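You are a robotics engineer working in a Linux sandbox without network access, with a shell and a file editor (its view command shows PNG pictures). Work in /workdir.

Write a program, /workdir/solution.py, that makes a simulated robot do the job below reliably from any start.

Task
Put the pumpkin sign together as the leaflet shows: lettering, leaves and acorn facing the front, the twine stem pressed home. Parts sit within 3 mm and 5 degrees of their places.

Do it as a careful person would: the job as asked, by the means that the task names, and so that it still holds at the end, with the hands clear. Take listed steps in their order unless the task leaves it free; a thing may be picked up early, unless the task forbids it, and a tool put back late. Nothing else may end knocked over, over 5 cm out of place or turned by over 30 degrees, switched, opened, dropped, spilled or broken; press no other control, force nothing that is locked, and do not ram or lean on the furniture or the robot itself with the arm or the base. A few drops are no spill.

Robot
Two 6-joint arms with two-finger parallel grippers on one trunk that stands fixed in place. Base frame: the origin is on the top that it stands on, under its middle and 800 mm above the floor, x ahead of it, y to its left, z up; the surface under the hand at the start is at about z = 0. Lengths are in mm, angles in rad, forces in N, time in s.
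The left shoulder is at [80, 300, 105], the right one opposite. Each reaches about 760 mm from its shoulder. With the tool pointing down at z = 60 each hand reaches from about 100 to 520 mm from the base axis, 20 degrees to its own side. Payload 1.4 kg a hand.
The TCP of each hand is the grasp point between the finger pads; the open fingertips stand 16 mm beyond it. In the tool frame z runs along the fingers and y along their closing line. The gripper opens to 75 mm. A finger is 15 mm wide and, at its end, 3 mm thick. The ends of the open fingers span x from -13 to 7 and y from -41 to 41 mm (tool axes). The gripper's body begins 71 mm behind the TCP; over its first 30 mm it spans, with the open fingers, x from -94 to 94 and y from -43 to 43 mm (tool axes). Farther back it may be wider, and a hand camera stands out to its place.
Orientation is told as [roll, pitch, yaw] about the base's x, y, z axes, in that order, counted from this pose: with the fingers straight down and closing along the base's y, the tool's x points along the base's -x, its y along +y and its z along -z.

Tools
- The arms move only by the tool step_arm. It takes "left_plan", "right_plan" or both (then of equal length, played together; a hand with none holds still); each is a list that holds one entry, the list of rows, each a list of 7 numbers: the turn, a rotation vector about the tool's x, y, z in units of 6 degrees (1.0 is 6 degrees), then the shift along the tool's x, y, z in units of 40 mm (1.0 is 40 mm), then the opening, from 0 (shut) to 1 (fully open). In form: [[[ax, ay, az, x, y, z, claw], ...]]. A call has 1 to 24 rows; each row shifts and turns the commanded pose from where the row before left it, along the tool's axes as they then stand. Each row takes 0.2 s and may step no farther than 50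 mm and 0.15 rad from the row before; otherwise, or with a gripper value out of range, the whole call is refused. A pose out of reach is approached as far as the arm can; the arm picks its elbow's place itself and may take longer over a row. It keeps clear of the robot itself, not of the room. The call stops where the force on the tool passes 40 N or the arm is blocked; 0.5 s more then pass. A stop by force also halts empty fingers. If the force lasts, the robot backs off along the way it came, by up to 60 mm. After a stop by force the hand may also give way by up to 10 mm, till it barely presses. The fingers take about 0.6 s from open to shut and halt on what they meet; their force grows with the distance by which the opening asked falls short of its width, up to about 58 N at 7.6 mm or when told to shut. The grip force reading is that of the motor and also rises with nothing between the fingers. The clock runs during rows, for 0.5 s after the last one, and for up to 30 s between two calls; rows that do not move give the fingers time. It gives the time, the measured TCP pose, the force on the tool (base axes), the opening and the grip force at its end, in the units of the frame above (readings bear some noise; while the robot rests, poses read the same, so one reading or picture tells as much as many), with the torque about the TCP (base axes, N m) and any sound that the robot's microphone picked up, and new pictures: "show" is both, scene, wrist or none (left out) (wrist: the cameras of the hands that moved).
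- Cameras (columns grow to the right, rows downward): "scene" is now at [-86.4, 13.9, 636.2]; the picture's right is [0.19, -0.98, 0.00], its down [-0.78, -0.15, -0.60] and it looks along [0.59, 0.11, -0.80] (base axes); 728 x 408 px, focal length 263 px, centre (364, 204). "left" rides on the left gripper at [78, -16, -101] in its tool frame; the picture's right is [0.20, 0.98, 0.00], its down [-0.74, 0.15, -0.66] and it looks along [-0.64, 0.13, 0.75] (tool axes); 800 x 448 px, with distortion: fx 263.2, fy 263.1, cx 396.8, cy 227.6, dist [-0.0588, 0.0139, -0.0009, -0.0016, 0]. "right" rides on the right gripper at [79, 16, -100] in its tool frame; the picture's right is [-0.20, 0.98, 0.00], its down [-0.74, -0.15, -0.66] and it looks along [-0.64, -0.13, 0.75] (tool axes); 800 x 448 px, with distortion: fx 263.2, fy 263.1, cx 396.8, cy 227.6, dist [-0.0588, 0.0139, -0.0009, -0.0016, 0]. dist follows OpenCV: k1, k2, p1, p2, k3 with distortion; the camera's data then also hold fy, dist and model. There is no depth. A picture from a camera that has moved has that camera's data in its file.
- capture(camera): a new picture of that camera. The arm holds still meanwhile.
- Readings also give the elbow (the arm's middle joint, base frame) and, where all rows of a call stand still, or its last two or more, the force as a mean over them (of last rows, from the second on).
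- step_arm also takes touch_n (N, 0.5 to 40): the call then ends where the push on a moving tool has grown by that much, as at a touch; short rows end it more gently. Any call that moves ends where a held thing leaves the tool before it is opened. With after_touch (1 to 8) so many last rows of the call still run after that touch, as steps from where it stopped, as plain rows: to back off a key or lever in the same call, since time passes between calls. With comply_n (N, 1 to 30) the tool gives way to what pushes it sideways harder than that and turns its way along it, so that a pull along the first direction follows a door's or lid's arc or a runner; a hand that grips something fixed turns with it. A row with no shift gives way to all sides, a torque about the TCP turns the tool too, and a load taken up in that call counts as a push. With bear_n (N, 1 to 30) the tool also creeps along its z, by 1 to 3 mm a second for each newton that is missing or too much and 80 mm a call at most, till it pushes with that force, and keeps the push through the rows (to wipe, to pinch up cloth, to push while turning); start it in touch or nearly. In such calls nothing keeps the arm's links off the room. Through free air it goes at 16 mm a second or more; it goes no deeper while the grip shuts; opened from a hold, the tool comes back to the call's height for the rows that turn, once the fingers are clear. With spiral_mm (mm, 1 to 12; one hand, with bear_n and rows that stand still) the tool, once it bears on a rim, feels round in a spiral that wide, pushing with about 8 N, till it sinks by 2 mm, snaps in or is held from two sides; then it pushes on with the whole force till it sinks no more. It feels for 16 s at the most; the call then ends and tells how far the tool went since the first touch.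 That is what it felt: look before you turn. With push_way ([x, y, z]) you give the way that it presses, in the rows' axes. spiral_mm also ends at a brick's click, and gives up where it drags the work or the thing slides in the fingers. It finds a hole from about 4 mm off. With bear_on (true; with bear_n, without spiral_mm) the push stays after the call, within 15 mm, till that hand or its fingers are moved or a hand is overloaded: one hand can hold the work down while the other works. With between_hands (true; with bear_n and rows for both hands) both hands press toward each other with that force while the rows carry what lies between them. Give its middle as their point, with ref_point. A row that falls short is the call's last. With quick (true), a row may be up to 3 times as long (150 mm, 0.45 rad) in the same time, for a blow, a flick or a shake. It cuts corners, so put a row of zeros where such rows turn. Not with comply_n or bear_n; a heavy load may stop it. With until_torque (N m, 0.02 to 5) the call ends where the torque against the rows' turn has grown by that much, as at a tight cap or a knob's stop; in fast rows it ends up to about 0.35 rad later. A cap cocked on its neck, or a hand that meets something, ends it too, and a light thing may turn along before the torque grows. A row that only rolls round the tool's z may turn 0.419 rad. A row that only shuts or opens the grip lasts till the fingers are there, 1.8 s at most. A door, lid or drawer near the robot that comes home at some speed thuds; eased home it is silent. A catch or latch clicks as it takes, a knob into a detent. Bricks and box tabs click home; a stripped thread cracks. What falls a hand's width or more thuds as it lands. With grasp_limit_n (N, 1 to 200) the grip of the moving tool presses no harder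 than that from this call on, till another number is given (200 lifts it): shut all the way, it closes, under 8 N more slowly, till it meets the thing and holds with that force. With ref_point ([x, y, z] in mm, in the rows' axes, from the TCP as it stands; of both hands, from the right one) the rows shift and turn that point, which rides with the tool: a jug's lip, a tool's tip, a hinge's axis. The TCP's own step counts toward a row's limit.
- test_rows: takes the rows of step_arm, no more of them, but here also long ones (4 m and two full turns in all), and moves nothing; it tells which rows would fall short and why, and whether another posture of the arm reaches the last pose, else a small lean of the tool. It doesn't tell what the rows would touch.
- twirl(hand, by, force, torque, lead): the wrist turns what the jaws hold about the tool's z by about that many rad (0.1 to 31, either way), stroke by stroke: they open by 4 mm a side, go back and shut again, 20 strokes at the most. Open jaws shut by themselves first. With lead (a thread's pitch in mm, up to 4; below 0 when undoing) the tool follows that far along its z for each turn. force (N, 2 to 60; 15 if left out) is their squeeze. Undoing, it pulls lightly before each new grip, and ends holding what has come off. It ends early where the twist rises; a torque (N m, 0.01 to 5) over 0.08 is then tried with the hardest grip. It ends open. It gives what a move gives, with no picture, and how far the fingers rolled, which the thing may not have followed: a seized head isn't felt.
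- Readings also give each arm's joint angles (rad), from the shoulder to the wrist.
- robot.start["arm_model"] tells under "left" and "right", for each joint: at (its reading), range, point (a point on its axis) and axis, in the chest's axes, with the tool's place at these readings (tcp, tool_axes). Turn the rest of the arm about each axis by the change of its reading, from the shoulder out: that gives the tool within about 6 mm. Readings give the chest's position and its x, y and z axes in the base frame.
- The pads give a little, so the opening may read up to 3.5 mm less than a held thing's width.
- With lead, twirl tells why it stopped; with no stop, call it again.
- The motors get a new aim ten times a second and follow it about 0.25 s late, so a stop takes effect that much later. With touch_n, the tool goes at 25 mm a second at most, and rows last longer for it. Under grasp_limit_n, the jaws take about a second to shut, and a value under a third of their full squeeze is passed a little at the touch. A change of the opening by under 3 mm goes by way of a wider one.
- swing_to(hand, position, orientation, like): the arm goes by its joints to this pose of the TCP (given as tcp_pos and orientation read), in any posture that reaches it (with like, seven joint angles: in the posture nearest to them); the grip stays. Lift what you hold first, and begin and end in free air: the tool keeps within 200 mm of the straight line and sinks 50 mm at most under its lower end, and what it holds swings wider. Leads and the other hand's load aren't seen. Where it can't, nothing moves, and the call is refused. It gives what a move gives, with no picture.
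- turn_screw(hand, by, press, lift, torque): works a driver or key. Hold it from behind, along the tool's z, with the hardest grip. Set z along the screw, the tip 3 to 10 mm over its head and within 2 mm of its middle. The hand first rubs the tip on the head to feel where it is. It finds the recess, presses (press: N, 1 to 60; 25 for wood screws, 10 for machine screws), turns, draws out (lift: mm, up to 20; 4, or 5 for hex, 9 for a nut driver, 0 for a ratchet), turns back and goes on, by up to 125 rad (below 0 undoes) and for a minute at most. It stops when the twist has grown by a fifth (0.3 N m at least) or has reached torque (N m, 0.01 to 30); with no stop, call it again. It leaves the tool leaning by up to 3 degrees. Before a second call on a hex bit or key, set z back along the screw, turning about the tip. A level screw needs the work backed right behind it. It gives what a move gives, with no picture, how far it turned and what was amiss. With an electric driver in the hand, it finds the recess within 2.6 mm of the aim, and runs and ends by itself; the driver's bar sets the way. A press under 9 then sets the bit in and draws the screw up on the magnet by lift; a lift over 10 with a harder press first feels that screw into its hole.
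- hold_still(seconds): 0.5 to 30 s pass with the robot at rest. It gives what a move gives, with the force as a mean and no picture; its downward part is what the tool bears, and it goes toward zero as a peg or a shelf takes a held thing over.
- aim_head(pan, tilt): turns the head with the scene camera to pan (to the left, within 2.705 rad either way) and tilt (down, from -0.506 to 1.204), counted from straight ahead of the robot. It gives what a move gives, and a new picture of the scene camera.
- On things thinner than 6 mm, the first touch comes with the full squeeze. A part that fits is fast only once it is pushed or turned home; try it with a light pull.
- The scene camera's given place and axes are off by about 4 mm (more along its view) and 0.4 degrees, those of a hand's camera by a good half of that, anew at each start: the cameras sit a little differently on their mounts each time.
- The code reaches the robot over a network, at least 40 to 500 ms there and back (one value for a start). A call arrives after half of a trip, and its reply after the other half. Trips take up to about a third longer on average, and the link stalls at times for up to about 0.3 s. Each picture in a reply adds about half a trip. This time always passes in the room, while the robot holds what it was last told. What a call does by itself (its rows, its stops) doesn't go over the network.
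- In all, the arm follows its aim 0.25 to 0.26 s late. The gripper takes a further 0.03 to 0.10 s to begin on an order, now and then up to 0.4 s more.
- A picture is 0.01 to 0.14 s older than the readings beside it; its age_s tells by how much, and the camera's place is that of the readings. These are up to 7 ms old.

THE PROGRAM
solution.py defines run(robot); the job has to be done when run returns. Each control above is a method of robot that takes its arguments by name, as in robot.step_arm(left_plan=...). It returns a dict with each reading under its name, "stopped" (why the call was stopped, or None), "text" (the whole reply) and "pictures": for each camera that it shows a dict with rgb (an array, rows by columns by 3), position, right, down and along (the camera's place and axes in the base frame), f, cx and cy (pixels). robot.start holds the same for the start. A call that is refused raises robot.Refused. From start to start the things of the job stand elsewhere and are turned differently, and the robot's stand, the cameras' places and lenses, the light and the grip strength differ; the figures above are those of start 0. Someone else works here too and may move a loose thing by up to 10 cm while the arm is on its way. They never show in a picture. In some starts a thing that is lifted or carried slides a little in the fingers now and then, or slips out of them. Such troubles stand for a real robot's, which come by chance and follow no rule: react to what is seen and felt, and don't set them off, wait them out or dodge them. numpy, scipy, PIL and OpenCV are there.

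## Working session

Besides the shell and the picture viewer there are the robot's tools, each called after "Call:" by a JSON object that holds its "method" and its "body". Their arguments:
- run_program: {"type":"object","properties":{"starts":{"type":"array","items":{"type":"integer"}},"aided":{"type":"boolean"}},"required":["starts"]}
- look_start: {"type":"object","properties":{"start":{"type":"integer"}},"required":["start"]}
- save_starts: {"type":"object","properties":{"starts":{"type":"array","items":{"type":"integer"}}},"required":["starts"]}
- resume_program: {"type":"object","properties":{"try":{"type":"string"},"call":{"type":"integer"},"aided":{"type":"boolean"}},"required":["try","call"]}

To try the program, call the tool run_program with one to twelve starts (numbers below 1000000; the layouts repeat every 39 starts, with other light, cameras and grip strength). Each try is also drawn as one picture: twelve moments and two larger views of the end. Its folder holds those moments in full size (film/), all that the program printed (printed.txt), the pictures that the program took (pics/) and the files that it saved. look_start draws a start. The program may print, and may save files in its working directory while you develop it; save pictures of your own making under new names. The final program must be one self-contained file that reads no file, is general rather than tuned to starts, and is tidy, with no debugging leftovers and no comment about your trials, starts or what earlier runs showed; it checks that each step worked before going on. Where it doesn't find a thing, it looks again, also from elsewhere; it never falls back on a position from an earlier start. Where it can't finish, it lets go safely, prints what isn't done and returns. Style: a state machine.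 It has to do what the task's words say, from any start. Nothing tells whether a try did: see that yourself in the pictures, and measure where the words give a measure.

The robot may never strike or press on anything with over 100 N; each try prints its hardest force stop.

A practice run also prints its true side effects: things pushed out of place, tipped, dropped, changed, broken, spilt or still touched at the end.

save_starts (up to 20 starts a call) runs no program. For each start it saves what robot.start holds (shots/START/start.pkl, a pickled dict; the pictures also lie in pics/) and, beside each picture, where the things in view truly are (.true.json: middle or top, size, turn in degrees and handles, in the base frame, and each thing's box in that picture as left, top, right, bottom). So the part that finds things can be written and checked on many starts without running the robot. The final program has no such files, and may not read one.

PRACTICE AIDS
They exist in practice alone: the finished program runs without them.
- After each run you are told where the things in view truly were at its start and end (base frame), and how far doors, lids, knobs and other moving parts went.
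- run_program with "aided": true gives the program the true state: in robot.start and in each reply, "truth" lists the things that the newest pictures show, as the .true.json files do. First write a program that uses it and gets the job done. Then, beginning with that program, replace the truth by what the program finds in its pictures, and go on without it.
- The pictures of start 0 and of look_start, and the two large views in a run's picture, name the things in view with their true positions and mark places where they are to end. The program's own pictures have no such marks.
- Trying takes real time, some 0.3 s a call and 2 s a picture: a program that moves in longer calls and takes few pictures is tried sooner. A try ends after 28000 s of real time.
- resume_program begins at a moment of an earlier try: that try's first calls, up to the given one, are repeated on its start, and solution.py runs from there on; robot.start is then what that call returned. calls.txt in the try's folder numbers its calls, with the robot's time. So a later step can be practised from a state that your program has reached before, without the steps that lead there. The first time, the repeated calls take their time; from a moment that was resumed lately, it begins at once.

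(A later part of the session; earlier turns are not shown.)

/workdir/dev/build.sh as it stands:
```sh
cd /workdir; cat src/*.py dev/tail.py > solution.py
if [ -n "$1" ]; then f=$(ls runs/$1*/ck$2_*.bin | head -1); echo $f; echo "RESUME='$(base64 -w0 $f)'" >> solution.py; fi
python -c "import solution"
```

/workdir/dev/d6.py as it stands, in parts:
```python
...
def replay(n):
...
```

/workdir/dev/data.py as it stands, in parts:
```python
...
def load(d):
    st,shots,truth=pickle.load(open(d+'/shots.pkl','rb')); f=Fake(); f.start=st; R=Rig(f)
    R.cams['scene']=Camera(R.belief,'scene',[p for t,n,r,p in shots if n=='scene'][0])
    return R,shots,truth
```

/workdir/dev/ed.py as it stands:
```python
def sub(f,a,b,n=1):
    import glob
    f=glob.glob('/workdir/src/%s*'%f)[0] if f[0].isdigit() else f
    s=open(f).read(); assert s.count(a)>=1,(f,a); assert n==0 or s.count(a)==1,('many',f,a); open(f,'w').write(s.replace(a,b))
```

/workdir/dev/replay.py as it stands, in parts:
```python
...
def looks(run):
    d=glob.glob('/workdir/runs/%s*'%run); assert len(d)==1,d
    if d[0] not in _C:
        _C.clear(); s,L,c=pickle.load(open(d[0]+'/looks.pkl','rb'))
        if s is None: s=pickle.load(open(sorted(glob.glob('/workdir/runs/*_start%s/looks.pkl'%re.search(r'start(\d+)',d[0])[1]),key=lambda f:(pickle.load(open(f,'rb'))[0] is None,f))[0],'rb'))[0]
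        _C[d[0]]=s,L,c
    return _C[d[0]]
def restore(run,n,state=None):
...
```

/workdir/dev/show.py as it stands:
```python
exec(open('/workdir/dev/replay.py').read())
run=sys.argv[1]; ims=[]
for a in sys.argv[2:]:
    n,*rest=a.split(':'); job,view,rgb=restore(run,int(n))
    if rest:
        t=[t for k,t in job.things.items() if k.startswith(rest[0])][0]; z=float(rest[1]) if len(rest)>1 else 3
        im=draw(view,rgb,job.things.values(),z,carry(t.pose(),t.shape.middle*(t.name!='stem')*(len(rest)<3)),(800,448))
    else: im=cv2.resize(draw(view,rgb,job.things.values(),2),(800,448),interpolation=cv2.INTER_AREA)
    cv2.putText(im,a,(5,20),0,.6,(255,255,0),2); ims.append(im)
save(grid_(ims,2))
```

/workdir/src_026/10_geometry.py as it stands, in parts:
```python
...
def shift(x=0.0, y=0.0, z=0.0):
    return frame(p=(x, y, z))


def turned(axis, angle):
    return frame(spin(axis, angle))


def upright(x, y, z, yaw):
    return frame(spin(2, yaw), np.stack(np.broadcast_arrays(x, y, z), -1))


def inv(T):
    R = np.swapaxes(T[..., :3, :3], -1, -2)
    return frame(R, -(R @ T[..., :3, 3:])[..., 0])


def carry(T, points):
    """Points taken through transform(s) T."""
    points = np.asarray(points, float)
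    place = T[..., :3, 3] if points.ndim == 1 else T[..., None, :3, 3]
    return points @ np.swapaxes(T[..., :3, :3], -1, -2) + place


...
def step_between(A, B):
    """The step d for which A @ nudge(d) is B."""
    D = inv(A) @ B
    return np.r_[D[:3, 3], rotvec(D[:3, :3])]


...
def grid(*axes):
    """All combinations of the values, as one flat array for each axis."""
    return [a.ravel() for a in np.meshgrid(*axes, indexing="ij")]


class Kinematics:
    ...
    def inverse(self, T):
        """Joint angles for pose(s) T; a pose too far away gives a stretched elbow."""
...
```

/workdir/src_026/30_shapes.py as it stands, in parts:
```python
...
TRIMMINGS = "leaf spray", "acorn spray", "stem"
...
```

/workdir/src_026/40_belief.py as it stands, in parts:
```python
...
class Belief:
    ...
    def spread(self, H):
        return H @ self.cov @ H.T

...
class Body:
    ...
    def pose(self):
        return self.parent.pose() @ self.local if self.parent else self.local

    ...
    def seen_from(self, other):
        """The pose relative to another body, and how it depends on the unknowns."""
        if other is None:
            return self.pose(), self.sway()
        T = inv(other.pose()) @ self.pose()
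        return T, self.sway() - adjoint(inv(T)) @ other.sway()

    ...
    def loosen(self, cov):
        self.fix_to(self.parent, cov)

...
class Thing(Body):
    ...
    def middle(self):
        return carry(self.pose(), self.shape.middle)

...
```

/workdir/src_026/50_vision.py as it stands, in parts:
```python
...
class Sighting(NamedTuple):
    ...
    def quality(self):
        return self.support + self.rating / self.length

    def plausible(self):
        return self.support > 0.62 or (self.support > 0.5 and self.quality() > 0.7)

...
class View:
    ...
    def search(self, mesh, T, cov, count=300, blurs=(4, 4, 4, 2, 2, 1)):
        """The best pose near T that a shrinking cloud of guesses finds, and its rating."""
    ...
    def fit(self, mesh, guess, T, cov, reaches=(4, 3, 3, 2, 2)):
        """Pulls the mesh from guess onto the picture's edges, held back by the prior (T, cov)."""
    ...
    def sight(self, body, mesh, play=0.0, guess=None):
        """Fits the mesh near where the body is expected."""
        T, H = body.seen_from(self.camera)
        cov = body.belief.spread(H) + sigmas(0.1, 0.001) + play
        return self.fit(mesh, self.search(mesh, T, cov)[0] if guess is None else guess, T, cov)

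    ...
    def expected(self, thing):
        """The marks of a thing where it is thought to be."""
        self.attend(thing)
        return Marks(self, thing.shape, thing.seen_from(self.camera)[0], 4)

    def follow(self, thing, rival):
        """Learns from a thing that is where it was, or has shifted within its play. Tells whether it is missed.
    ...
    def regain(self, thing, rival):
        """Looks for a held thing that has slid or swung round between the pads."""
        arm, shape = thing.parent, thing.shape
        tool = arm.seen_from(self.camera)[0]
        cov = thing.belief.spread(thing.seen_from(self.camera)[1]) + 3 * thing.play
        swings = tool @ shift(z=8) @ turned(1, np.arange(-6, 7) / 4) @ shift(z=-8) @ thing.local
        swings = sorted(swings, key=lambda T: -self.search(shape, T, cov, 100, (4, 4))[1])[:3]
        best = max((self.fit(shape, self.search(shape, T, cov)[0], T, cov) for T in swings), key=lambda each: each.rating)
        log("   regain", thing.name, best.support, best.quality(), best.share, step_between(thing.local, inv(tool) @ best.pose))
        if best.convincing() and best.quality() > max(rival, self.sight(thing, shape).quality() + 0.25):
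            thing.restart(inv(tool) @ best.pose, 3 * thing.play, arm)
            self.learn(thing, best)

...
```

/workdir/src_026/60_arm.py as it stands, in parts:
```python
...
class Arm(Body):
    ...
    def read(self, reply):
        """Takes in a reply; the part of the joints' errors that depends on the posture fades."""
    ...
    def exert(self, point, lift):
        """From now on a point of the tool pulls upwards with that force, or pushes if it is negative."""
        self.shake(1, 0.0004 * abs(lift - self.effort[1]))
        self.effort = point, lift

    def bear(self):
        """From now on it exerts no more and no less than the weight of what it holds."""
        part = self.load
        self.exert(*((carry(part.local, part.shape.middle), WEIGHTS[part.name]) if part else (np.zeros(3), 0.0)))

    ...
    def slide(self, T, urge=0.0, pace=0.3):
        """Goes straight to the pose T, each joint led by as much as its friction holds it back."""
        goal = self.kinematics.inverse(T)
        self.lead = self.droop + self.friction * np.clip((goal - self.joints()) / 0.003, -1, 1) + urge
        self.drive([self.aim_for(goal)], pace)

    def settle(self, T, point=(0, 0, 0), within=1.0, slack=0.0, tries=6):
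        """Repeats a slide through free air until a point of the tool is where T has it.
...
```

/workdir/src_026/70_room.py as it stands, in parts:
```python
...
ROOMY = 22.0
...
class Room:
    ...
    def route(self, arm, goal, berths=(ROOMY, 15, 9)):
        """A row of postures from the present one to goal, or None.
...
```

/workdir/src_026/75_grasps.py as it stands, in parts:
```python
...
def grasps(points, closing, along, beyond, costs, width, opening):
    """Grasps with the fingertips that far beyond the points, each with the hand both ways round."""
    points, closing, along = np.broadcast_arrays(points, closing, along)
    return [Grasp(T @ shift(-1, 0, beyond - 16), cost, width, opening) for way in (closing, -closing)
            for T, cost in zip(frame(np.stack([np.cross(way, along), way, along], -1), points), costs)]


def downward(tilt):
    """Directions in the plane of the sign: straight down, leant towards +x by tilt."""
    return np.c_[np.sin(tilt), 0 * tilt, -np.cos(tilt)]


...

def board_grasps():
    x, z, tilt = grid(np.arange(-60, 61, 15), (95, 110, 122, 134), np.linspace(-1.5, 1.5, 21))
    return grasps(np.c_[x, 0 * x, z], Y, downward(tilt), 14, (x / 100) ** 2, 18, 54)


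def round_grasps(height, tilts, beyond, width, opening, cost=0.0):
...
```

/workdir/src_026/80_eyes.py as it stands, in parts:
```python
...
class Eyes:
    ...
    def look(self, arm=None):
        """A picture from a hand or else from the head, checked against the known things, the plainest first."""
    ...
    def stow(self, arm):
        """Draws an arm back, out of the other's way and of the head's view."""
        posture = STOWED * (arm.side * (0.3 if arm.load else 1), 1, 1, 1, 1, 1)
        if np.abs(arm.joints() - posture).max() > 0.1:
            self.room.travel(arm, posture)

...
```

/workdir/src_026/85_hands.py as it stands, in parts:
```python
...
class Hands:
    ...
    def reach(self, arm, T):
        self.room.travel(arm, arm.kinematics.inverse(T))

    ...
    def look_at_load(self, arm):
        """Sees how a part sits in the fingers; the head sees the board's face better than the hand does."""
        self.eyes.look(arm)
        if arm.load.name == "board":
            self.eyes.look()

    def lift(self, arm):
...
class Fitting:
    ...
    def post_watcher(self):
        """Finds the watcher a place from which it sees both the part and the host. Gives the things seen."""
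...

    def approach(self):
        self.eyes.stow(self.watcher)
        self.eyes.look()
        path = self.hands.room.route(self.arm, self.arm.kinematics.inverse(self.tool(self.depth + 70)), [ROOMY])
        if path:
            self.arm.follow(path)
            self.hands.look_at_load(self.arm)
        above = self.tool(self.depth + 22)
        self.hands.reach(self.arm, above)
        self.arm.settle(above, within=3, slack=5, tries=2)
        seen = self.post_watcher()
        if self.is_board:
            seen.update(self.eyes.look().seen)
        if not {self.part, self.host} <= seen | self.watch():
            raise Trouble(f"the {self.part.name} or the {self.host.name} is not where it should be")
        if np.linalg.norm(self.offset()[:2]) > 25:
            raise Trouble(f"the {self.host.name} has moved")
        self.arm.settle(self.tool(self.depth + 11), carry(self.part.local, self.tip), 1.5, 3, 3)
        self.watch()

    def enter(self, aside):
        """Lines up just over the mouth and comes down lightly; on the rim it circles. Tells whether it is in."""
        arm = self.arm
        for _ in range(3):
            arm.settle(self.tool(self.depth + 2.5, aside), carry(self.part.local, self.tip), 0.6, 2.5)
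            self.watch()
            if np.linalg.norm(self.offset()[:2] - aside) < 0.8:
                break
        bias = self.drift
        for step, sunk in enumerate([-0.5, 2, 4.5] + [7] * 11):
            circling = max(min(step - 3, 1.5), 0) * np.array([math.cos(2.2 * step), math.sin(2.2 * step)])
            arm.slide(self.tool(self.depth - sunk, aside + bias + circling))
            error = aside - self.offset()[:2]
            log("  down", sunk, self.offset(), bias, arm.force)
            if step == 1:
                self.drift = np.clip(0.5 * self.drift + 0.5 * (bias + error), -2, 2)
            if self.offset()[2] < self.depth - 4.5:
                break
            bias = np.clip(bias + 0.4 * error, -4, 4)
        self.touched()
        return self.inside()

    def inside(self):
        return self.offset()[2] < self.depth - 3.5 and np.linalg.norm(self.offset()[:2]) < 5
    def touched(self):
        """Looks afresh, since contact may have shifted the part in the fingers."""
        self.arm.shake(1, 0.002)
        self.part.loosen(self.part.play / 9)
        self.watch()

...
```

```bash
cd /workdir; cat > /tmp/e.py <<'E'
exec(open('dev/ed.py').read())
sub('50','''        """Looks for a held thing that has slid or swung round between the pads."""
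        arm, shape = thing.parent, thing.shape
        tool = arm.seen_from(self.camera)[0]
        cov = thing.belief.spread(thing.seen_from(self.camera)[1]) + 3 * thing.play
        swings = tool @ shift(z=8) @ turned(1, np.arange(-6, 7) / 4) @ shift(z=-8) @ thing.local
        swings = sorted(swings, key=lambda T: -self.search(shape, T, cov, 100, (4, 4))[1])[:3]
        best = max((self.fit(shape, self.search(shape, T, cov)[0], T, cov) for T in swings), key=lambda each: each.rating)
''','''        """Looks for a held thing that has swung round between the pads or, if it is heavy, slid down."""
        arm, shape, light = thing.parent, thing.shape, thing.name in TRIMMINGS
        tool = arm.seen_from(self.camera)[0]
        cov = thing.belief.spread(thing.seen_from(self.camera)[1]) + (3 if light else 1) * thing.play
        swing, aside, fall = grid(range(-6, 7), 0, 0) if light else grid(range(-2, 3), (-12, 0, 12), range(0, 41, 10))
        seeds = tool @ shift(z=8) @ turned(1, swing / 4) @ shift(z=-8) @ thing.local @ upright(aside, 0, -fall, 0)
        seeds = sorted(seeds, key=lambda T: -self.search(shape, T, cov, 100, (4, 4))[1])[:3]
        best = max((self.fit(shape, self.search(shape, T, cov)[0], T, cov) for T in seeds), key=lambda each: each.rating)
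''')
sub('75','''def board_grasps():
    x, z, tilt = grid(np.arange(-60, 61, 15), (95, 110, 122, 134), np.linspace(-1.5, 1.5, 21))
    return grasps(np.c_[x, 0 * x, z], Y, downward(tilt), 14, (x / 100) ** 2, 18, 54)
''','''def board_grasps():
    """Best near the middle, and deep enough for the board to slide a little."""
    x, z, tilt = grid(np.arange(-60, 61, 15), (95, 110, 122, 134), np.linspace(-1.5, 1.5, 21))
    return grasps(np.c_[x, 0 * x, z], Y, downward(tilt), 14, (x / 100) ** 2 + (np.maximum(z, 110) - 122) / 40, 18, 54)
''')
sub('85','''        """Sees how a part sits in the fingers; the head sees the board's face better than the hand does."""
        self.eyes.look(arm)
        if arm.load.name == "board":
            self.eyes.look()
''','''        """Sees how a part sits in the fingers, and tells whether it could. The head sees the board's face best."""
        return any([arm.load in self.eyes.look(eye).seen for eye in ((arm, None) if arm.load.name == "board" else (arm,))])
''')
sub('85','''    def approach(self):
        self.eyes.stow(self.watcher)
        self.eyes.look()
        path = self.hands.room.route(self.arm, self.arm.kinematics.inverse(self.tool(self.depth + 70)), [ROOMY])
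        if path:
            self.arm.follow(path)
            self.hands.look_at_load(self.arm)
        above = self.tool(self.depth + 22)
        self.hands.reach(self.arm, above)
        self.arm.settle(above, within=3, slack=5, tries=2)
        seen = self.post_watcher()
''','''    def hover(self):
        """Brings the part over its hole. A board that isn't seen may have slid down, and stays higher up."""
        path = self.hands.room.route(self.arm, self.arm.kinematics.inverse(self.tool(self.depth + 70)), [ROOMY])
        if path:
            self.arm.follow(path)
            if not self.hands.look_at_load(self.arm) and self.is_board:
                return
        above = self.tool(self.depth + 22)
        self.hands.reach(self.arm, above)
        self.arm.settle(above, within=3, slack=5, tries=2)

    def approach(self):
        self.eyes.stow(self.watcher)
        self.eyes.look()
        self.hover()
        seen = self.post_watcher()
''')
sub('85','''            arm.slide(self.tool(self.depth - sunk, aside + bias + circling))
''','''            if self.is_board and step == 5:
                arm.exert(carry(self.part.local, self.tip), -1)
            arm.slide(self.tool(self.depth - sunk, aside + bias + circling))
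''')
sub('85','''            bias = np.clip(bias + 0.4 * error, -4, 4)
        self.touched()
''','''            bias = np.clip(bias + 0.4 * error, -4, 4)
        self.touched()
        if self.is_board:
            arm.bear()
''')
E
python /tmp/e.py; sh dev/build.sh 026_start175 145; sed -n 504,530p runs/026_start175/log.txt | cut -c1-170;  sed -n 566,600p runs/026_start175/log.txt | cut -c1-170
```

```text
runs/026_start175/ck145_deliver.bin
 659 821 STATE fetch acorn spray
 664 836    look 157 left leafl:1.00/0.49/1.7 acorn:0.68/0.34/1.1 tray:0.92/0.37/1.7 
 664 836 pick (np.float64(1.5089999999999997), 'left', 5)
 669 846    look 158 left leafl:1.00/0.67/2.1 tray:0.61/0.12/3.2 MISSED acorn spray
 670 846    look 159 left leafl:1.00/0.67/0.1 tray:0.68/0.14/0.1 MISSED acorn spray
 670 846 TROUBLE the acorn spray is not where it was
 670 846 STATE recover acorn spray
 674 856 STATE choose acorn spray
 674 856    misfit board [0.08 0.02 1.64] 0.16
 674 856    misfit stem [0.11 0.13 0.42] 0.2
 674 856 STATE fetch acorn spray
 678 862    look 160 left tray:0.93/0.37/1.1 acorn:0.70/0.26/0.8 leafl:1.00/0.60/0.6 leaf:0.87/-0.04/1.0 
 678 862 pick (np.float64(1.0089999999999997), 'left', 5)
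 678 862 STATE move_aside acorn spray
 681 866    look 161 left tray:0.96/0.36/2.0 acorn:0.71/0.34/1.1 leafl:1.00/0.58/1.8 leaf:0.76/-0.09/1.9 
 681 866 detour ('left', 5, array([336.29, 131.05,   7.13]))
 685 882    look 162 left acorn:0.64/-0.10/0.4 leafl:1.00/0.64/0.5 tray:0.67/0.15/1.1 
 688 885       settle 3 1.5 [ 0.58 -1.56 -0.13]
 690 886    look 163 left acorn:0.66/-0.11/1.3 leafl:1.00/0.68/1.5 
 691 888       settle 1 1.5 [ 0.96  0.05 -0.55]
 692 889       settle 1 1.2 [ 0.55  0.25 -0.02]
 693 891 take left acorn spray width 6.3 5 miss [ 0.08  0.41  0.44 -0.   -0.   -0.  ]
 697 894       settle 1 2.5 [-0.24  0.79  0.1 ]
 697 894 lifted [-0.24  0.79 29.1 ] [ 2.3 -1.1 -2.2] 6.3
 699 895    look 164 left acorn:0.74/0.01/1.3 leafl:0.99/0.54/0.8 
 699 895 STATE deliver acorn spray
 702 902    look 165 left acorn:0.73/-0.04/0.1 tray:0.84/0.40/3.0 leafl:1.00/0.62/2.7 
 765 988 STATE deliver acorn spray
 765 988    misfit board [0.09 0.03 1.66] 0.16
 765 988    misfit stem [0.17 0.28 0.54] 0.26
 765 988 deliver 3.0
 765 988 STATE insert acorn spray
 768 996    look 178 scene leafl:0.94/0.75/0.0 board:0.94/0.22/0.0 rest:1.00/0.59/0.0 foot:1.00/0.49/0.0 tray:0.97/0.44/0.0 
 770 1002       settle 1 3 [ 2.26 -0.87  2.48]
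 772 1008 watcher [98.94 17.9  80.16]
 774 1009    look 179 left board:0.91/0.23/0.7 tray:0.99/0.34/1.5 foot:0.71/0.02/0.9 leafl:1.00/0.79/1.1 stem:0.77/0.12/0.6 
 775 1013 watcher [79.55 62.37 67.24]
 777 1014    look 180 left board:0.83/0.24/0.9 tray:0.99/0.51/1.9 stem:0.90/0.18/0.7 leafl:1.00/0.76/1.6 
 778 1020 watcher [-34.02  79.92  82.03]
 780 1021    regain acorn spray 0.59 0.76 0.84 [-0.25  0.56 -0.99 -0.05 -0.    0.05]
 780 1021    look 181 left board:0.81/0.20/0.2 leafl:0.99/0.50/1.0 foot:0.95/0.53/0.4 tray:0.92/0.33/0.6 stem:0.62/0.25/0.2 MISSED acorn spray
 781 1024 watcher [-20.14  82.87  81.65]
 783 1026    regain acorn spray 0.59 0.73 0.91 [-0.18  0.57 -1.23 -0.05 -0.    0.04]
 783 1026    look 182 left board:0.83/0.21/0.4 foot:0.91/0.42/0.9 tray:0.87/0.17/1.6 stem:0.72/0.33/1.0 MISSED acorn spray
 784 1026    regain acorn spray 0.59 0.75 0.89 [-0.39  0.54 -1.22 -0.06 -0.    0.05]
 784 1026    look 183 left board:0.82/0.20/0.1 foot:0.92/0.43/0.1 tray:0.90/0.17/0.1 stem:0.72/0.34/0.1 MISSED acorn spray
 785 1026    regain acorn spray 0.69 0.68 0.83 [-1.13 -1.17 -0.8  -0.03  0.01 -0.01]
 785 1026    look 184 right leafl:0.98/0.67/2.3 rest:0.93/0.29/3.0 MISSED acorn spray
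 785 1026    at [-0.03  2.47 42.75] [ 0.24  0.41 -0.14] [-1.2 -4.1 -3. ]
 785 1026 TROUBLE the acorn spray or the board is not where it should be
 785 1026 STATE recover acorn spray
 794 1050    look 185 left board:0.81/0.23/1.0 foot:0.99/0.43/1.2 stem:0.73/0.15/0.8 tray:0.91/0.28/2.0 
 794 1050 STATE choose acorn spray
 794 1050 STATE deliver acorn spray
 794 1050    misfit board [ 0.21 -0.06  1.47] 0.16
 794 1050    misfit stem [-0.2   1.02  0.01] 0.48
 794 1050 deliver 3.0
 794 1050 STATE insert acorn spray
 798 1059    look 186 scene leafl:0.87/0.80/0.0 board:0.94/0.22/0.0 tray:0.99/0.40/0.0 rest:1.00/0.58/0.0 foot:0.99/0.50/0.0 
 801 1069       settle 1 3 [ 2.54 -0.79  1.42]
 802 1073 watcher [100.47  11.29  69.85]
 804 1074    look 187 left board:0.85/0.22/1.0 tray:0.98/0.35/1.2 foot:0.75/0.03/1.1 leafl:1.00/0.83/0.7 stem:0.75/0.06/1.2 
```

Call:
{"method": "resume_program", "body": {"try": "026_start175", "call": 145}}

```text
start 175: the program ran to its end; ended at 1104 s after 531 calls; force stops 0; side effects: none; picture: runs/027_start175/film.png
truly, at the start (base frame, mm): slotted sign foot middle [212.0, 188.0, 16.0], turned 124.0 degrees; pumpkin-shaped sign board middle [286.0, 437.0, 87.0], turned -92.0 degrees; acorn spray middle [113.0, -41.0, 16.0], turned -55.0 degrees; leaf spray middle [230.0, -55.0, 51.0], turned -90.0 degrees; twine stem middle [340.0, 0.0, 39.0], turned 0.0 degrees; fabric maple leaf middle [352.0, -252.0, 0.0], its own corners [[369.0, -292.0, 0.0], [373.0, -214.0, 0.0], [329.0, -208.0, 0.0], [324.0, -293.0, 0.0]], 100% lying open; fabric maple leaf middle [467.0, -285.0, 0.0], its own corners [[488.0, -324.0, 0.0], [485.0, -245.0, 0.0], [440.0, -244.0, 0.0], [443.0, -329.0, 0.0]], 100% lying open; fabric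 maple leaf middle [397.0, -387.0, 0.0], its own corners [[402.0, -431.0, 0.0], [429.0, -357.0, 0.0], [388.0, -338.0, 0.0], [358.0, -418.0, 0.0]], 100% lying open; fabric maple leaf middle [282.0, -351.0, 0.0], its own corners [[284.0, -395.0, 0.0], [316.0, -322.0, 0.0], [276.0, -301.0, 0.0], [242.0, -380.0, 0.0]], 100% lying open; sign leaflet middle [504.0, 138.0, 133.0], turned -90.0 degrees; sign rest middle [286.0, 437.0, 14.0], turned -92.0 degrees; fabric maple leaf middle [515.0, -419.0, 0.0], its own corners [[482.0, -390.0, 0.0], [512.0, -463.0, 0.0], [555.0, -448.0, 0.0], [522.0, -369.0, 0.0]], 100% lying open; large pine cone middle [575.0, -234.0, 31.0], turned 0.0 degrees; fabric maple leaf middle [215.0, -263.0, 0.0], its own corners [[256.0, -249.0, 0.0], [178.0, -239.0, 0.0], [169.0, -283.0, 0.0], [254.0, -294.0, 0.0]], 100% lying open; large pine cone middle [620.0, -306.0, 33.0], turned 70.0 degrees; large pine cone middle [605.0, -400.0, 35.0], turned 140.0 degrees
truly, at the end (base frame, mm): slotted sign foot middle [127.0, 98.0, 16.0], turned 90.0 degrees; pumpkin-shaped sign board middle [127.0, 98.0, 92.0], turned -89.0 degrees; acorn spray middle [119.0, 153.0, 198.0], turned -89.0 degrees; leaf spray middle [128.0, 42.0, 198.0], turned -89.0 degrees; twine stem middle [127.0, 98.0, 178.0], turned 126.0 degrees; sign rest middle [286.0, 437.0, 14.0], turned -92.0 degrees; fabric maple leaf middle [209.0, -458.0, 0.0], its own corners [[252.0, -459.0, 0.0], [183.0, -422.0, 0.0], [159.0, -460.0, 0.0], [235.0, -500.0, 0.0]], 100% lying open; fabric maple leaf middle [282.0, -351.0, 0.0], its own corners [[284.0, -395.0, 0.0], [316.0, -322.0, 0.0], [276.0, -301.0, 0.0], [242.0, -380.0, 0.0]], 100% lying open; fabric maple leaf middle [215.0,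 -263.0, 0.0], its own corners [[256.0, -249.0, 0.0], [178.0, -239.0, 0.0], [169.0, -283.0, 0.0], [254.0, -294.0, 0.0]], 100% lying open; fabric maple leaf middle [397.0, -387.0, 0.0], its own corners [[402.0, -431.0, 0.0], [429.0, -357.0, 0.0], [388.0, -338.0, 0.0], [358.0, -418.0, 0.0]], 100% lying open; mini pumpkin middle [280.0, 645.0, 36.0], turned -5.0 degrees; fabric maple leaf middle [352.0, -252.0, 0.0], its own corners [[369.0, -292.0, 0.0], [373.0, -214.0, 0.0], [329.0, -208.0, 0.0], [324.0, -293.0, 0.0]], 100% lying open; tall foam gourd middle [270.0, 717.0, 75.0], turned -76.0 degrees; wooden crate middle [250.0, 710.0, 55.0], turned 0.0 degrees; fabric maple leaf middle [467.0, -285.0, 0.0], its own corners [[488.0, -324.0, 0.0], [485.0, -245.0, 0.0], [440.0, -244.0, 0.0], [443.0, -329.0, 0.0]], 100% lying open
truly, parts that move: middle bench drawer slides from 0 (shut) to 360 (open) mm: 0 at the start, 0 to 0 on the way, 0 at the end; lantern door turns from 0 (shut) to 120 (open) degrees: 0 at the start, 0 to 0 on the way, 0 at the end
the acorn spray or the board is not where it should be
the acorn spray or the board is not where it should be
the acorn spray or the board is not where it should be
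the acorn spray or the board is not where it should be
The sign is put together.
real 1449 cpu 170 {'capture': 263, 'step_arm': 678, 'hold_still': 113, 'swing_to': 14}
```

```bash
cd /workdir; grep -n -E "STATE|TROUBLE|down -0.5" runs/027_start175/log.txt | cut -c1-120 | head -80; sed -n 1,70p runs/027_start175/log.txt | grep -v look | cut -c1-120
```

```text
1: 145 295 STATE deliver board
3: 145 295 STATE insert board
30: 182 338   down -0.5 [-1.39  1.01 22.7 ] [0. 0.] [ 2.  -2.4 -1.9]
42: 193 349 STATE press board
58: 209 363 STATE release board
62: 216 372 STATE choose board
64: 216 372 STATE fetch stem
76: 243 412 STATE deliver stem
79: 243 412 STATE insert stem
96: 267 446   down -0.5 [-0.08 -0.96 20.25] [0. 0.] [3.3 4.1 3.1]
105: 275 453 STATE press stem
118: 287 463 STATE release stem
122: 294 471 STATE choose stem
125: 294 471 STATE fetch acorn spray
128: 299 486 STATE move_aside acorn spray
141: 322 524 STATE deliver acorn spray
146: 334 541 STATE choose acorn spray
149: 334 541 STATE fetch acorn spray
161: 355 571 STATE deliver acorn spray
178: 387 613 STATE deliver acorn spray
182: 387 613 STATE insert acorn spray
200: 407 650 TROUBLE the acorn spray or the board is not where it should be
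201: 407 650 STATE recover acorn spray
203: 417 676 STATE choose acorn spray
204: 417 676 STATE deliver acorn spray
208: 417 676 STATE insert acorn spray
226: 438 721 TROUBLE the acorn spray or the board is not where it should be
227: 438 721 STATE recover acorn spray
229: 449 747 STATE choose acorn spray
230: 449 747 STATE deliver acorn spray
234: 449 747 STATE insert acorn spray
252: 472 790 TROUBLE the acorn spray or the board is not where it should be
253: 472 790 STATE recover acorn spray
255: 482 815 STATE choose acorn spray
256: 482 815 STATE deliver acorn spray
260: 482 815 STATE insert acorn spray
278: 503 855 TROUBLE the acorn spray or the board is not where it should be
279: 503 855 STATE recover acorn spray
281: 514 882 STATE choose acorn spray
282: 514 882 STATE deliver acorn spray
286: 514 882 STATE insert acorn spray
306: 548 938   down -0.5 [-2.05  1.31 20.47] [0. 0.] [0.8 4.5 3.3]
327: 573 959   down -0.5 [ 0.11  0.42 17.95] [ 1.61 -0.8 ] [2.2 8.7 6.3]
337: 581 967 STATE press acorn spray
346: 589 974 STATE release acorn spray
350: 596 982 STATE choose acorn spray
354: 596 982 STATE fetch leaf spray
366: 618 1014 STATE deliver leaf spray
371: 618 1014 STATE insert leaf spray
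389: 638 1044   down -0.5 [-0.35 -0.69 17.94] [0. 0.] [ 0.3 -0.1  0.1]
398: 646 1051 STATE press leaf spray
406: 654 1058 STATE release leaf spray
410: 661 1066 STATE choose leaf spray
415: 661 1066 STATE review None
420: 675 1097 STATE choose None
425: 675 1097 STATE finish None
 145 295 STATE deliver board
 145 295 deliver 3.0
 145 295 STATE insert board
 152 307       settle 1 3 [0.59 0.92 1.7 ]
 154 314 watcher [149.99  13.93 113.81]
 159 315    at [-4.03 -1.02 47.16] [0.22 0.75 0.17] [-0.1  3.2 -1.3]
 160 319       settle 1 1.5 [-0.19  0.46 -0.41]
 163 320    at [-0.69  0.05 31.09] [-0.32 -0.03  0.12] [-1.1 -0.1  0.7]
 169 327       settle 6 0.6 [-0.16  0.35  0.38]
 172 328    at [-1.07  0.91 23.78] [ 0.02  0.28 -0.24] [ 0.  -2.  -4.2]
 173 331       settle 1 0.6 [-0.4   0.3   0.89]
 176 332    at [-0.73 -0.45 23.94] [-0.07  0.28  0.3 ] [-1.2 -1.4 -3.2]
 178 335       settle 2 0.6 [ 0.01 -0.17  0.17]
 181 336    at [ 0.29  0.3  22.46] [-0.1  -0.01 -0.16] [ 0.4 -0.1 -2.3]
 182 338   down -0.5 [-1.39  1.01 22.7 ] [0. 0.] [ 2.  -2.4 -1.9]
 183 339   down 2 [-0.48 -0.22 19.46] [ 0.56 -0.4 ] [-0.8 -1.  -1.4]
 184 340   down 4.5 [-1.05 -0.66 18.76] [ 0.75 -0.32] [ 1.1 -2.5  1.9]
 185 341   down 7 [-1.63  0.02 18.74] [ 1.17 -0.05] [-0.2 -1.7  2.2]
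 186 342   down 7 [-1.96  0.54 18.84] [ 1.82 -0.06] [-0.7 -2.7  3.6]
 187 343   down 7 [ 1.41 -0.71 14.58] [ 2.6  -0.28] [-0.1  3.1  0.5]
 190 344    at [ 1.43 -0.81 15.1 ] [ 0.37  0.52 -0.45] [ 0.7  4.4 -0.1]
 191 347   in 9.7 [1.24 0.   7.68] [-2.7 -3.  -4.8]
 192 348   in 6.7 [ 1.49 -1.07  4.75] [ 0.1 -0.7 -0.5]
 193 349   in 3.7 [ 1.44 -0.08  3.14] [-2.  -2.8  2.2]
 193 349 STATE press board
 196 350    at [-1.1   0.56  3.57] [-0.3   1.55 -0.33] [-0.6 -2.3  1.1]
 198 354   push 3 [-0.32  0.19  1.49] [ 1.1 -1.7  8.6]
 201 355    at [-4.71  0.12  2.96] [ 0.31  2.22 -0.26] [ 0.7 -0.7  6.4]
 202 358   push 6 [0.54 0.27 0.09] [-0.6 -5.4  5.5]
 205 359    at [ 0.75 -0.32  4.32] [-0.35 -1.53 -0.43] [-1.2 -4.6  4.5]
 206 362   push 9 [ 7.62  0.53 -6.53] [ 0.3  0.6 13.3]
 209 363    at [-0.23  0.77 -2.57] [-0.06  1.89 -0.33] [-0.3  1.2 11.8]
 209 363 STATE release board
 216 372    at [-0.13  0.35  1.09] [-0.19  1.17 -0.17] [-0.1  3.6  1.7]
 216 372 STATE choose board
 216 372    misfit board [-0.13  0.35  1.09] 1.19
 216 372 STATE fetch stem
 222 388 pick (np.float64(2.9003523763020835), 'right', 20)
 228 399       settle 2 1.5 [-0.29  0.37 -1.35]
 233 404       settle 3 1.5 [-0.    1.81  0.17]
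```

```bash
cd /workdir; sed -n 160,226p runs/027_start175/log.txt | cut -c1-170; sed -n 286,310p runs/027_start175/log.txt | cut -c1-170
```

```text
 355 571    look 61 left acorn:0.77/0.23/1.7 leafl:1.00/0.57/0.8 tray:0.98/0.21/0.7 
 355 571 STATE deliver acorn spray
 355 571    misfit board [-0.36  0.26  0.7 ] 0.49
 355 571    misfit stem [0.17 0.47 0.56] 0.24
 355 571 deliver -inf
 357 575       settle 1 3 [-0.86  1.41 -2.32]
 359 576    look 62 left acorn:0.77/0.23/0.2 tray:1.00/0.42/1.0 leaf:0.83/-0.16/1.0 foot:0.82/0.04/0.7 
 363 584    look 63 right acorn:0.87/0.42/1.3 leafl:1.00/0.66/2.4 tray:1.00/0.41/2.0 foot:0.75/0.02/2.1 
 368 595    look 64 right acorn:0.71/0.19/1.1 leafl:1.00/0.58/1.0 board:0.75/0.23/0.4 rest:0.87/0.34/1.2 stem:0.91/0.19/0.7 
 369 597       settle 1 1.5 [-0.43 -0.12 -0.81]
 371 598    look 65 right acorn:0.71/0.12/1.7 leafl:0.99/0.57/2.8 rest:0.91/0.34/3.7 board:0.75/0.25/2.0 stem:0.91/0.16/1.9 
 372 600       settle 1 1.5 [-0.1  -0.81 -0.37]
 374 601    look 66 right acorn:0.67/0.13/0.5 leafl:0.99/0.57/0.9 rest:0.86/0.36/1.3 board:0.90/0.24/0.6 stem:0.95/0.16/0.6 
 375 603       settle 1 1.5 [-0.39  0.35 -1.04]
 379 606       settle 4 1.2 [-0.23 -0.64 -2.68]
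 380 608 take right acorn spray width 4.2 5 miss [ 2.29  1.44  0.57 -0.    0.   -0.  ]
 386 613    look 67 left tray:0.77/0.53/2.3 acorn:0.64/-0.01/2.9 foot:0.78/0.03/1.9 leafl:1.00/0.63/1.9 
 387 613    look 68 right acorn:0.74/0.09/3.2 leafl:0.98/0.55/1.1 rest:0.83/0.43/1.4 stem:0.93/0.14/0.8 
 387 613 STATE deliver acorn spray
 387 613    misfit board [-0.43  0.3   0.79] 0.46
 387 613    misfit stem [0.15 0.55 0.61] 0.24
 387 613 deliver 3.0
 387 613 STATE insert acorn spray
 390 621    look 69 scene leafl:0.99/0.78/0.1 board:0.90/0.21/0.1 rest:1.00/0.58/0.1 foot:1.00/0.50/0.0 tray:0.98/0.39/0.0 
 392 628       settle 1 3 [2.   0.6  2.95]
 394 635 watcher [94.86 17.71 68.76]
 396 636    look 70 left board:0.89/0.26/0.9 tray:0.99/0.38/1.2 foot:0.65/0.02/1.1 leafl:1.00/0.80/0.4 stem:0.71/0.06/0.8 
 397 638 watcher [83.24 65.21 74.38]
 399 639    look 71 left board:0.91/0.26/1.5 tray:0.99/0.42/2.4 leafl:1.00/0.81/1.7 stem:0.85/0.13/1.3 
 400 645 watcher [-27.38  84.49  77.04]
 402 646    regain acorn spray 0.57 0.71 0.91 [ 0.4   0.35 -1.52 -0.04  0.    0.06]
 402 646    look 72 left board:0.82/0.21/0.5 tray:0.84/0.23/1.0 foot:0.96/0.55/0.8 stem:0.70/0.20/0.4 MISSED acorn spray
 403 649 watcher [-30.8   80.21  89.8 ]
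 405 650    regain acorn spray 0.57 0.75 0.87 [-0.09  0.72 -0.97 -0.03 -0.    0.06]
 405 650    look 73 left board:0.79/0.21/1.1 tray:0.85/0.18/1.7 foot:0.98/0.59/1.2 leafl:0.98/0.54/1.5 stem:0.68/0.23/1.1 MISSED acorn spray
 406 650    regain acorn spray 0.59 0.78 0.86 [ 0.13 -0.24 -1.08 -0.03 -0.    0.06]
 406 650    look 74 left board:0.81/0.19/0.1 tray:0.86/0.18/0.1 foot:0.98/0.58/0.1 leafl:1.00/0.62/0.1 stem:0.67/0.21/0.1 MISSED acorn spray
 407 650    regain acorn spray 0.54 0.51 0.82 [-7.82 -0.41 -4.62  0.01  0.19 -0.05]
 407 650    look 75 right leafl:0.99/0.80/1.4 rest:0.94/0.23/1.7 MISSED acorn spray
 407 650    at [-1.78  2.55 43.48] [ 0.32  0.91 -0.2 ] [-0.8 -1.6 -0.9]
 407 650 TROUBLE the acorn spray or the board is not where it should be
 407 650 STATE recover acorn spray
 417 676    look 76 left board:0.94/0.30/0.6 foot:1.00/0.42/0.6 tray:0.93/0.35/0.6 stem:0.85/0.36/0.6 leafl:1.00/0.85/0.6 
 417 676 STATE choose acorn spray
 417 676 STATE deliver acorn spray
 417 676    misfit board [-0.34  0.24  0.79] 0.43
 417 676    misfit stem [0.08 0.46 0.58] 0.15
 417 676 deliver 3.0
 417 676 STATE insert acorn spray
 420 685    look 77 scene leafl:1.00/0.81/0.0 board:0.92/0.22/0.1 tray:0.98/0.40/0.0 rest:1.00/0.59/0.0 foot:0.99/0.51/0.0 
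 423 693       settle 1 3 [2.7  0.61 3.68]
 424 698 watcher [98.13 12.57 90.22]
 426 699    look 78 left board:0.91/0.23/0.5 foot:0.65/0.04/0.6 tray:0.99/0.22/0.9 leafl:1.00/0.84/0.7 stem:0.82/0.17/0.4 
 427 703 watcher [92.2  33.01 69.46]
 429 704    look 79 left board:0.82/0.24/1.1 tray:0.99/0.44/1.8 stem:0.96/0.17/0.9 leafl:1.00/0.84/1.1 
 431 715 watcher [-48.55  53.25 107.2 ]
 433 716    regain acorn spray 0.63 0.91 0.88 [-1.17 -1.73 -1.5  -0.07  0.    0.1 ]
 433 716    look 80 left board:0.87/0.23/0.7 foot:0.90/0.48/0.8 rest:0.99/0.25/0.9 stem:0.88/0.25/0.6 MISSED acorn spray
 434 720 watcher [-22.64  82.4   79.  ]
 436 721    regain acorn spray 0.55 0.67 0.93 [-1.29 -0.58 -1.38 -0.06 -0.    0.11]
 436 721    look 81 left board:0.84/0.20/0.6 foot:0.93/0.47/0.6 tray:0.85/0.16/0.7 stem:0.57/0.28/0.6 MISSED acorn spray
 437 721    regain acorn spray 0.62 0.75 0.93 [-1.02 -1.27 -1.3  -0.07 -0.    0.11]
 437 721    look 82 left board:0.81/0.19/0.1 foot:0.95/0.48/0.0 tray:0.82/0.16/0.1 stem:0.54/0.25/0.1 MISSED acorn spray
 438 721    regain acorn spray 0.49 0.47 0.86 [13.24 -2.48  5.72 -0.06 -0.4   0.06]
 438 721    look 83 right leafl:0.99/0.77/1.0 rest:0.90/0.34/1.3 stem:0.97/0.19/0.3 MISSED acorn spray
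 438 721    at [-1.41  2.22 43.09] [-0.09  0.43 -0.31] [-0.3  0.2  1.2]
 438 721 TROUBLE the acorn spray or the board is not where it should be
 514 882 STATE insert acorn spray
 518 892    look 101 scene leafl:1.00/0.81/0.0 board:0.91/0.21/0.0 tray:0.98/0.40/0.0 rest:1.00/0.59/0.0 foot:0.99/0.51/0.0 
 521 901       settle 1 3 [ 2.53 -0.36  2.11]
 522 906 watcher [91.48 -1.59 90.38]
 524 908    look 102 left board:0.92/0.26/0.8 tray:0.99/0.36/1.2 stem:0.87/0.18/0.7 leafl:1.00/0.87/0.8 
 525 911 watcher [81.47 35.67 75.07]
 527 912    look 103 left board:0.88/0.25/1.1 tray:0.99/0.42/1.7 leafl:1.00/0.89/1.6 stem:0.85/0.16/1.0 
 528 919 watcher [-57.15  80.21  70.88]
 530 920    look 104 left acorn:0.67/0.27/1.3 board:0.81/0.20/0.5 foot:0.99/0.36/0.5 stem:0.77/0.20/0.6 tray:0.88/0.28/0.7 rest:1.00/0.17/0.8 leafl:1.00/0.59/1.2 
 531 920    look 105 left acorn:0.67/0.28/0.0 board:0.81/0.21/0.1 foot:0.99/0.36/0.1 stem:0.77/0.19/0.1 tray:0.88/0.28/0.1 rest:1.00/0.18/0.1 leafl:1.00/0.45/0.1 
 532 920    look 106 right acorn:0.70/0.04/0.9 leafl:0.95/0.79/1.1 rest:0.89/0.22/1.3 stem:0.95/0.22/0.8 
 532 920    at [-1.07 -0.84 41.24] [-3.93 -0.02  4.32] [-1.5 -2.5 -2.4]
 535 926       settle 3 1.5 [2.14 3.97 4.26]
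 537 927    look 107 left acorn:0.69/0.25/1.6 board:0.84/0.22/0.5 foot:0.98/0.38/0.6 stem:0.76/0.22/0.3 tray:0.85/0.21/0.8 rest:0.98/0.18/0.6 
 538 927    look 108 right acorn:0.69/0.04/0.1 leafl:0.95/0.75/0.4 rest:0.93/0.21/0.4 stem:0.99/0.32/0.1 
 538 927    at [-4.31  0.27 33.17] [-0.01  1.01 -0.04] [-1.4 -4.7 -3.6]
 544 934       settle 6 0.6 [-1.   -0.54  0.59]
 546 935    look 109 left acorn:0.71/0.22/1.1 board:0.79/0.18/0.4 foot:0.99/0.38/0.4 rest:1.00/0.17/0.6 stem:0.69/0.25/0.3 tray:0.78/0.07/0.5 
 547 935    look 110 right acorn:0.65/0.03/0.0 leafl:0.98/0.76/0.1 rest:0.89/0.27/0.2 stem:0.95/0.33/0.1 
 547 935    at [ 0.71 -0.11 20.93] [ 0.02 -0.1   0.05] [ 0.  -1.7 -0.2]
 548 938   down -0.5 [-2.05  1.31 20.47] [0. 0.] [0.8 4.5 3.3]
 549 939   down 2 [-2.4   1.07 18.8 ] [ 0.82 -0.53] [0.3 5.3 5.7]
 550 940   down 4.5 [-2.25  0.58 18.9 ] [ 1.78 -0.95] [0.8 6.8 6. ]
 551 940   down 7 [-2.42  0.33 18.65] [ 2.68 -1.18] [0.4 4.5 5.6]
 552 941   down 7 [-2.29  0.89 18.61] [ 3.65 -1.32] [0.7 5.5 5.1]
```

```bash
cd /workdir; python dev/show.py 027_start175 70:acorn:2 71:acorn:2 72:acorn:3 75:acorn:3 104:acorn:3 106:acorn:3
```

```text
(no output)
```

View /workdir/v/a.jpg

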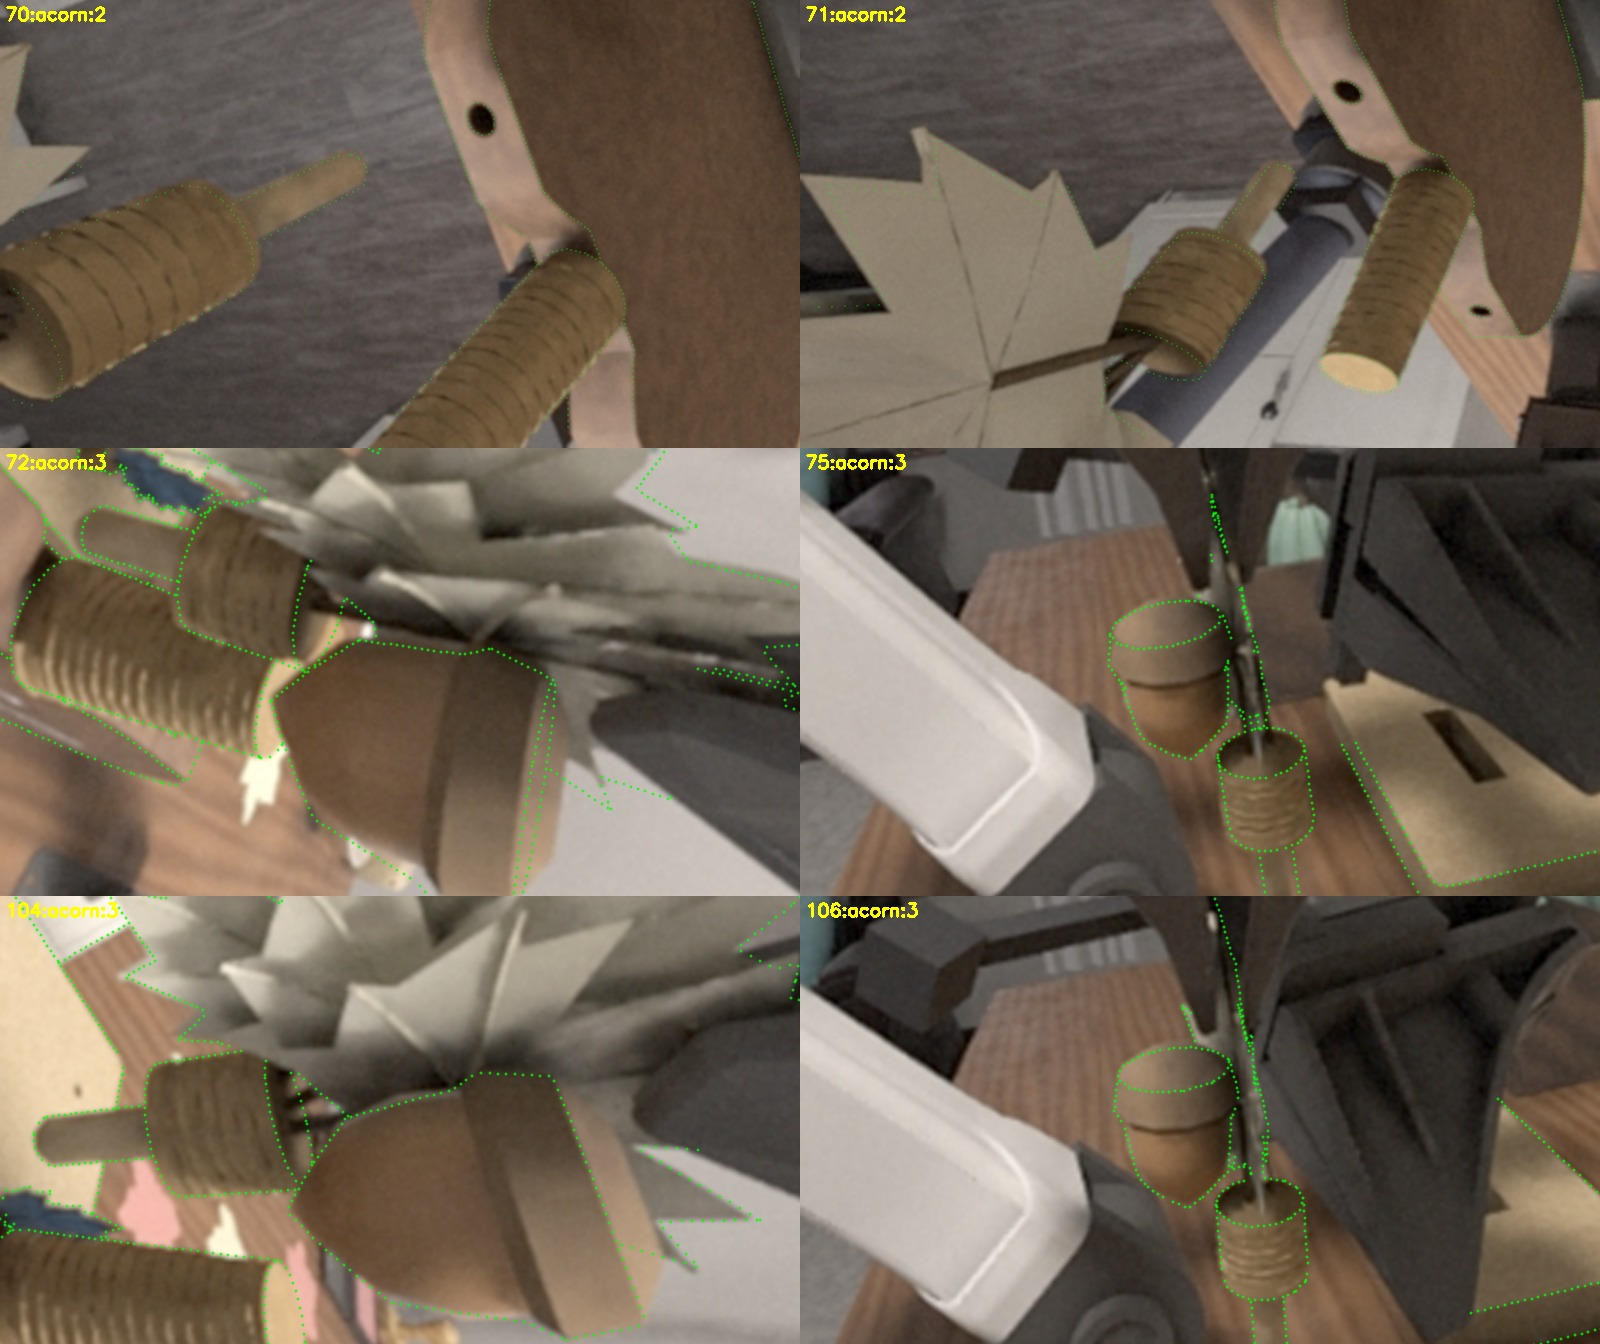

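```bash
cd /workdir; cat > dev/t4.py <<'E'
exec(open('/workdir/dev/replay.py').read())
for run in sys.argv[1:]:
    s,L,c=looks(run); o=[]
    for n,st in enumerate(L):
        if n==0 or st['cam']=='scene': continue
        for name in TRIMMINGS:
            if not st['things'][name][0] or not L[n-1]['things'][name][0] or st['things'][name][1]!=L[n-1]['things'][name][1] or st['things'][name][1] not in ('left','right','board'): continue
            job,view,rgb=restore(run,n); t=job.things[name]
            if np.linalg.norm(t.middle()-view.camera.pose()[:3,3])>280: continue
            m=view.expected(t)
            if m.share<0.2 and len(m.places)>=30:
                sg=view.sight(t,t.shape); T=t.seen_from(view.camera)[0]; d=step_between(T,sg.pose)
                o.append('%d %s%s sh%.2f n%d sup%.2f q%.2f d%.1f/%.1f°'%(n,name[:2],st['things'][name][1][0],m.share,len(m.places),sg.support,sg.quality(),np.linalg.norm(d[:3]),np.degrees(np.linalg.norm(d[3:]))))
    print(run,*o,sep='\n   ',flush=True)
E
(python dev/t4.py 027_start175 026_start153 026_start160 > /tmp/a.txt &  python dev/t4.py 026_start176 026_start181 026_start189 026_start171 > /tmp/b.txt; wait); cat /tmp/a.txt /tmp/b.txt
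```

```text
027_start175
   70 acr sh0.17 n68 sup0.66 q0.84 d0.8/0.5°
   103 acr sh0.20 n84 sup0.53 q0.60 d1.9/0.6°
026_start153
026_start160
026_start176
026_start181
026_start189
026_start171
```

```bash
cd /workdir; cat > dev/t4.py <<'E'
exec(open('/workdir/dev/replay.py').read())
run='027_start175'
good=restore(run,110)[0].things['acorn spray'].local
for n in 67,68,70,71,72,73,75,78,79,80,81,83,102,103:
    o=[]
    for k in 0,.25,1:
        job,view,rgb=restore(run,n,n-1 if n!=67 else None); t=job.things['acorn spray']
        if k: t.loosen(t.play*k)
        m=view.expected(t); sg=view.sight(t,t.shape); T=t.seen_from(view.camera)[0]; d=step_between(good,t.local@inv(T)@sg.pose)
        o.append('%s sup%.2f q%.2f d%.1f/%.1f°'%('+' if sg.plausible() else '-',sg.support,sg.quality(),np.linalg.norm(d[:3]),np.degrees(np.linalg.norm(d[3:]))))
    print(n,view.camera.name[0],'sh%.2f n%d'%(m.share,len(m.places)),' | '.join(o))
E
python dev/t4.py
```

```text
67 l sh0.91 n111 + sup0.66 q0.65 d3.6/6.6° | + sup0.65 q0.64 d3.6/6.6° | + sup0.63 q0.62 d3.8/6.6°
68 r sh0.85 n141 - sup0.39 q0.27 d3.6/6.5° | + sup0.77 q0.90 d2.1/6.6° | + sup0.81 q0.94 d2.1/6.3°
70 l sh0.17 n70 + sup0.61 q0.81 d2.5/5.9° | + sup0.72 q0.88 d2.1/4.3° | + sup0.77 q0.94 d2.5/4.1°
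71 l sh0.34 n111 - sup0.54 q0.67 d3.6/5.8° | + sup0.65 q0.77 d3.2/3.6° | + sup0.66 q0.79 d3.4/3.1°
72 l sh0.91 n276 - sup0.40 q0.46 d3.5/5.2° | + sup0.60 q0.76 d2.1/2.1° | + sup0.57 q0.71 d2.1/2.2°
73 l sh0.87 n253 - sup0.43 q0.49 d1.9/4.5° | + sup0.59 q0.78 d1.8/2.3° | + sup0.59 q0.78 d1.8/2.2°
75 r sh0.82 n131 - sup0.58 q0.54 d2.0/6.0° | + sup0.64 q0.63 d1.7/5.1° | + sup0.63 q0.60 d1.7/5.3°
78 l sh0.28 n107 - sup0.48 q0.53 d3.2/6.0° | + sup0.72 q0.87 d1.4/1.1° | + sup0.73 q0.88 d1.4/0.9°
79 l sh0.28 n104 - sup0.49 q0.55 d4.1/6.1° | + sup0.67 q0.77 d1.5/0.7° | + sup0.65 q0.76 d1.7/0.3°
80 l sh0.89 n289 - sup0.34 q0.35 d1.3/5.4° | + sup0.59 q0.87 d1.5/1.4° | + sup0.60 q0.87 d1.5/1.4°
81 l sh0.91 n305 - sup0.34 q0.29 d3.1/5.2° | - sup0.57 q0.70 d1.3/1.5° | - sup0.53 q0.64 d1.2/1.7°
83 r sh0.82 n132 - sup0.53 q0.49 d1.8/5.9° | + sup0.68 q0.67 d0.6/5.8° | + sup0.69 q0.70 d1.2/5.7°
102 l sh0.32 n116 - sup0.46 q0.51 d2.1/5.8° | + sup0.63 q0.76 d1.0/1.1° | + sup0.64 q0.78 d0.9/0.8°
103 l sh0.20 n84 - sup0.54 q0.61 d3.0/6.0° | + sup0.71 q0.83 d0.9/0.7° | + sup0.72 q0.83 d0.8/1.3°
```

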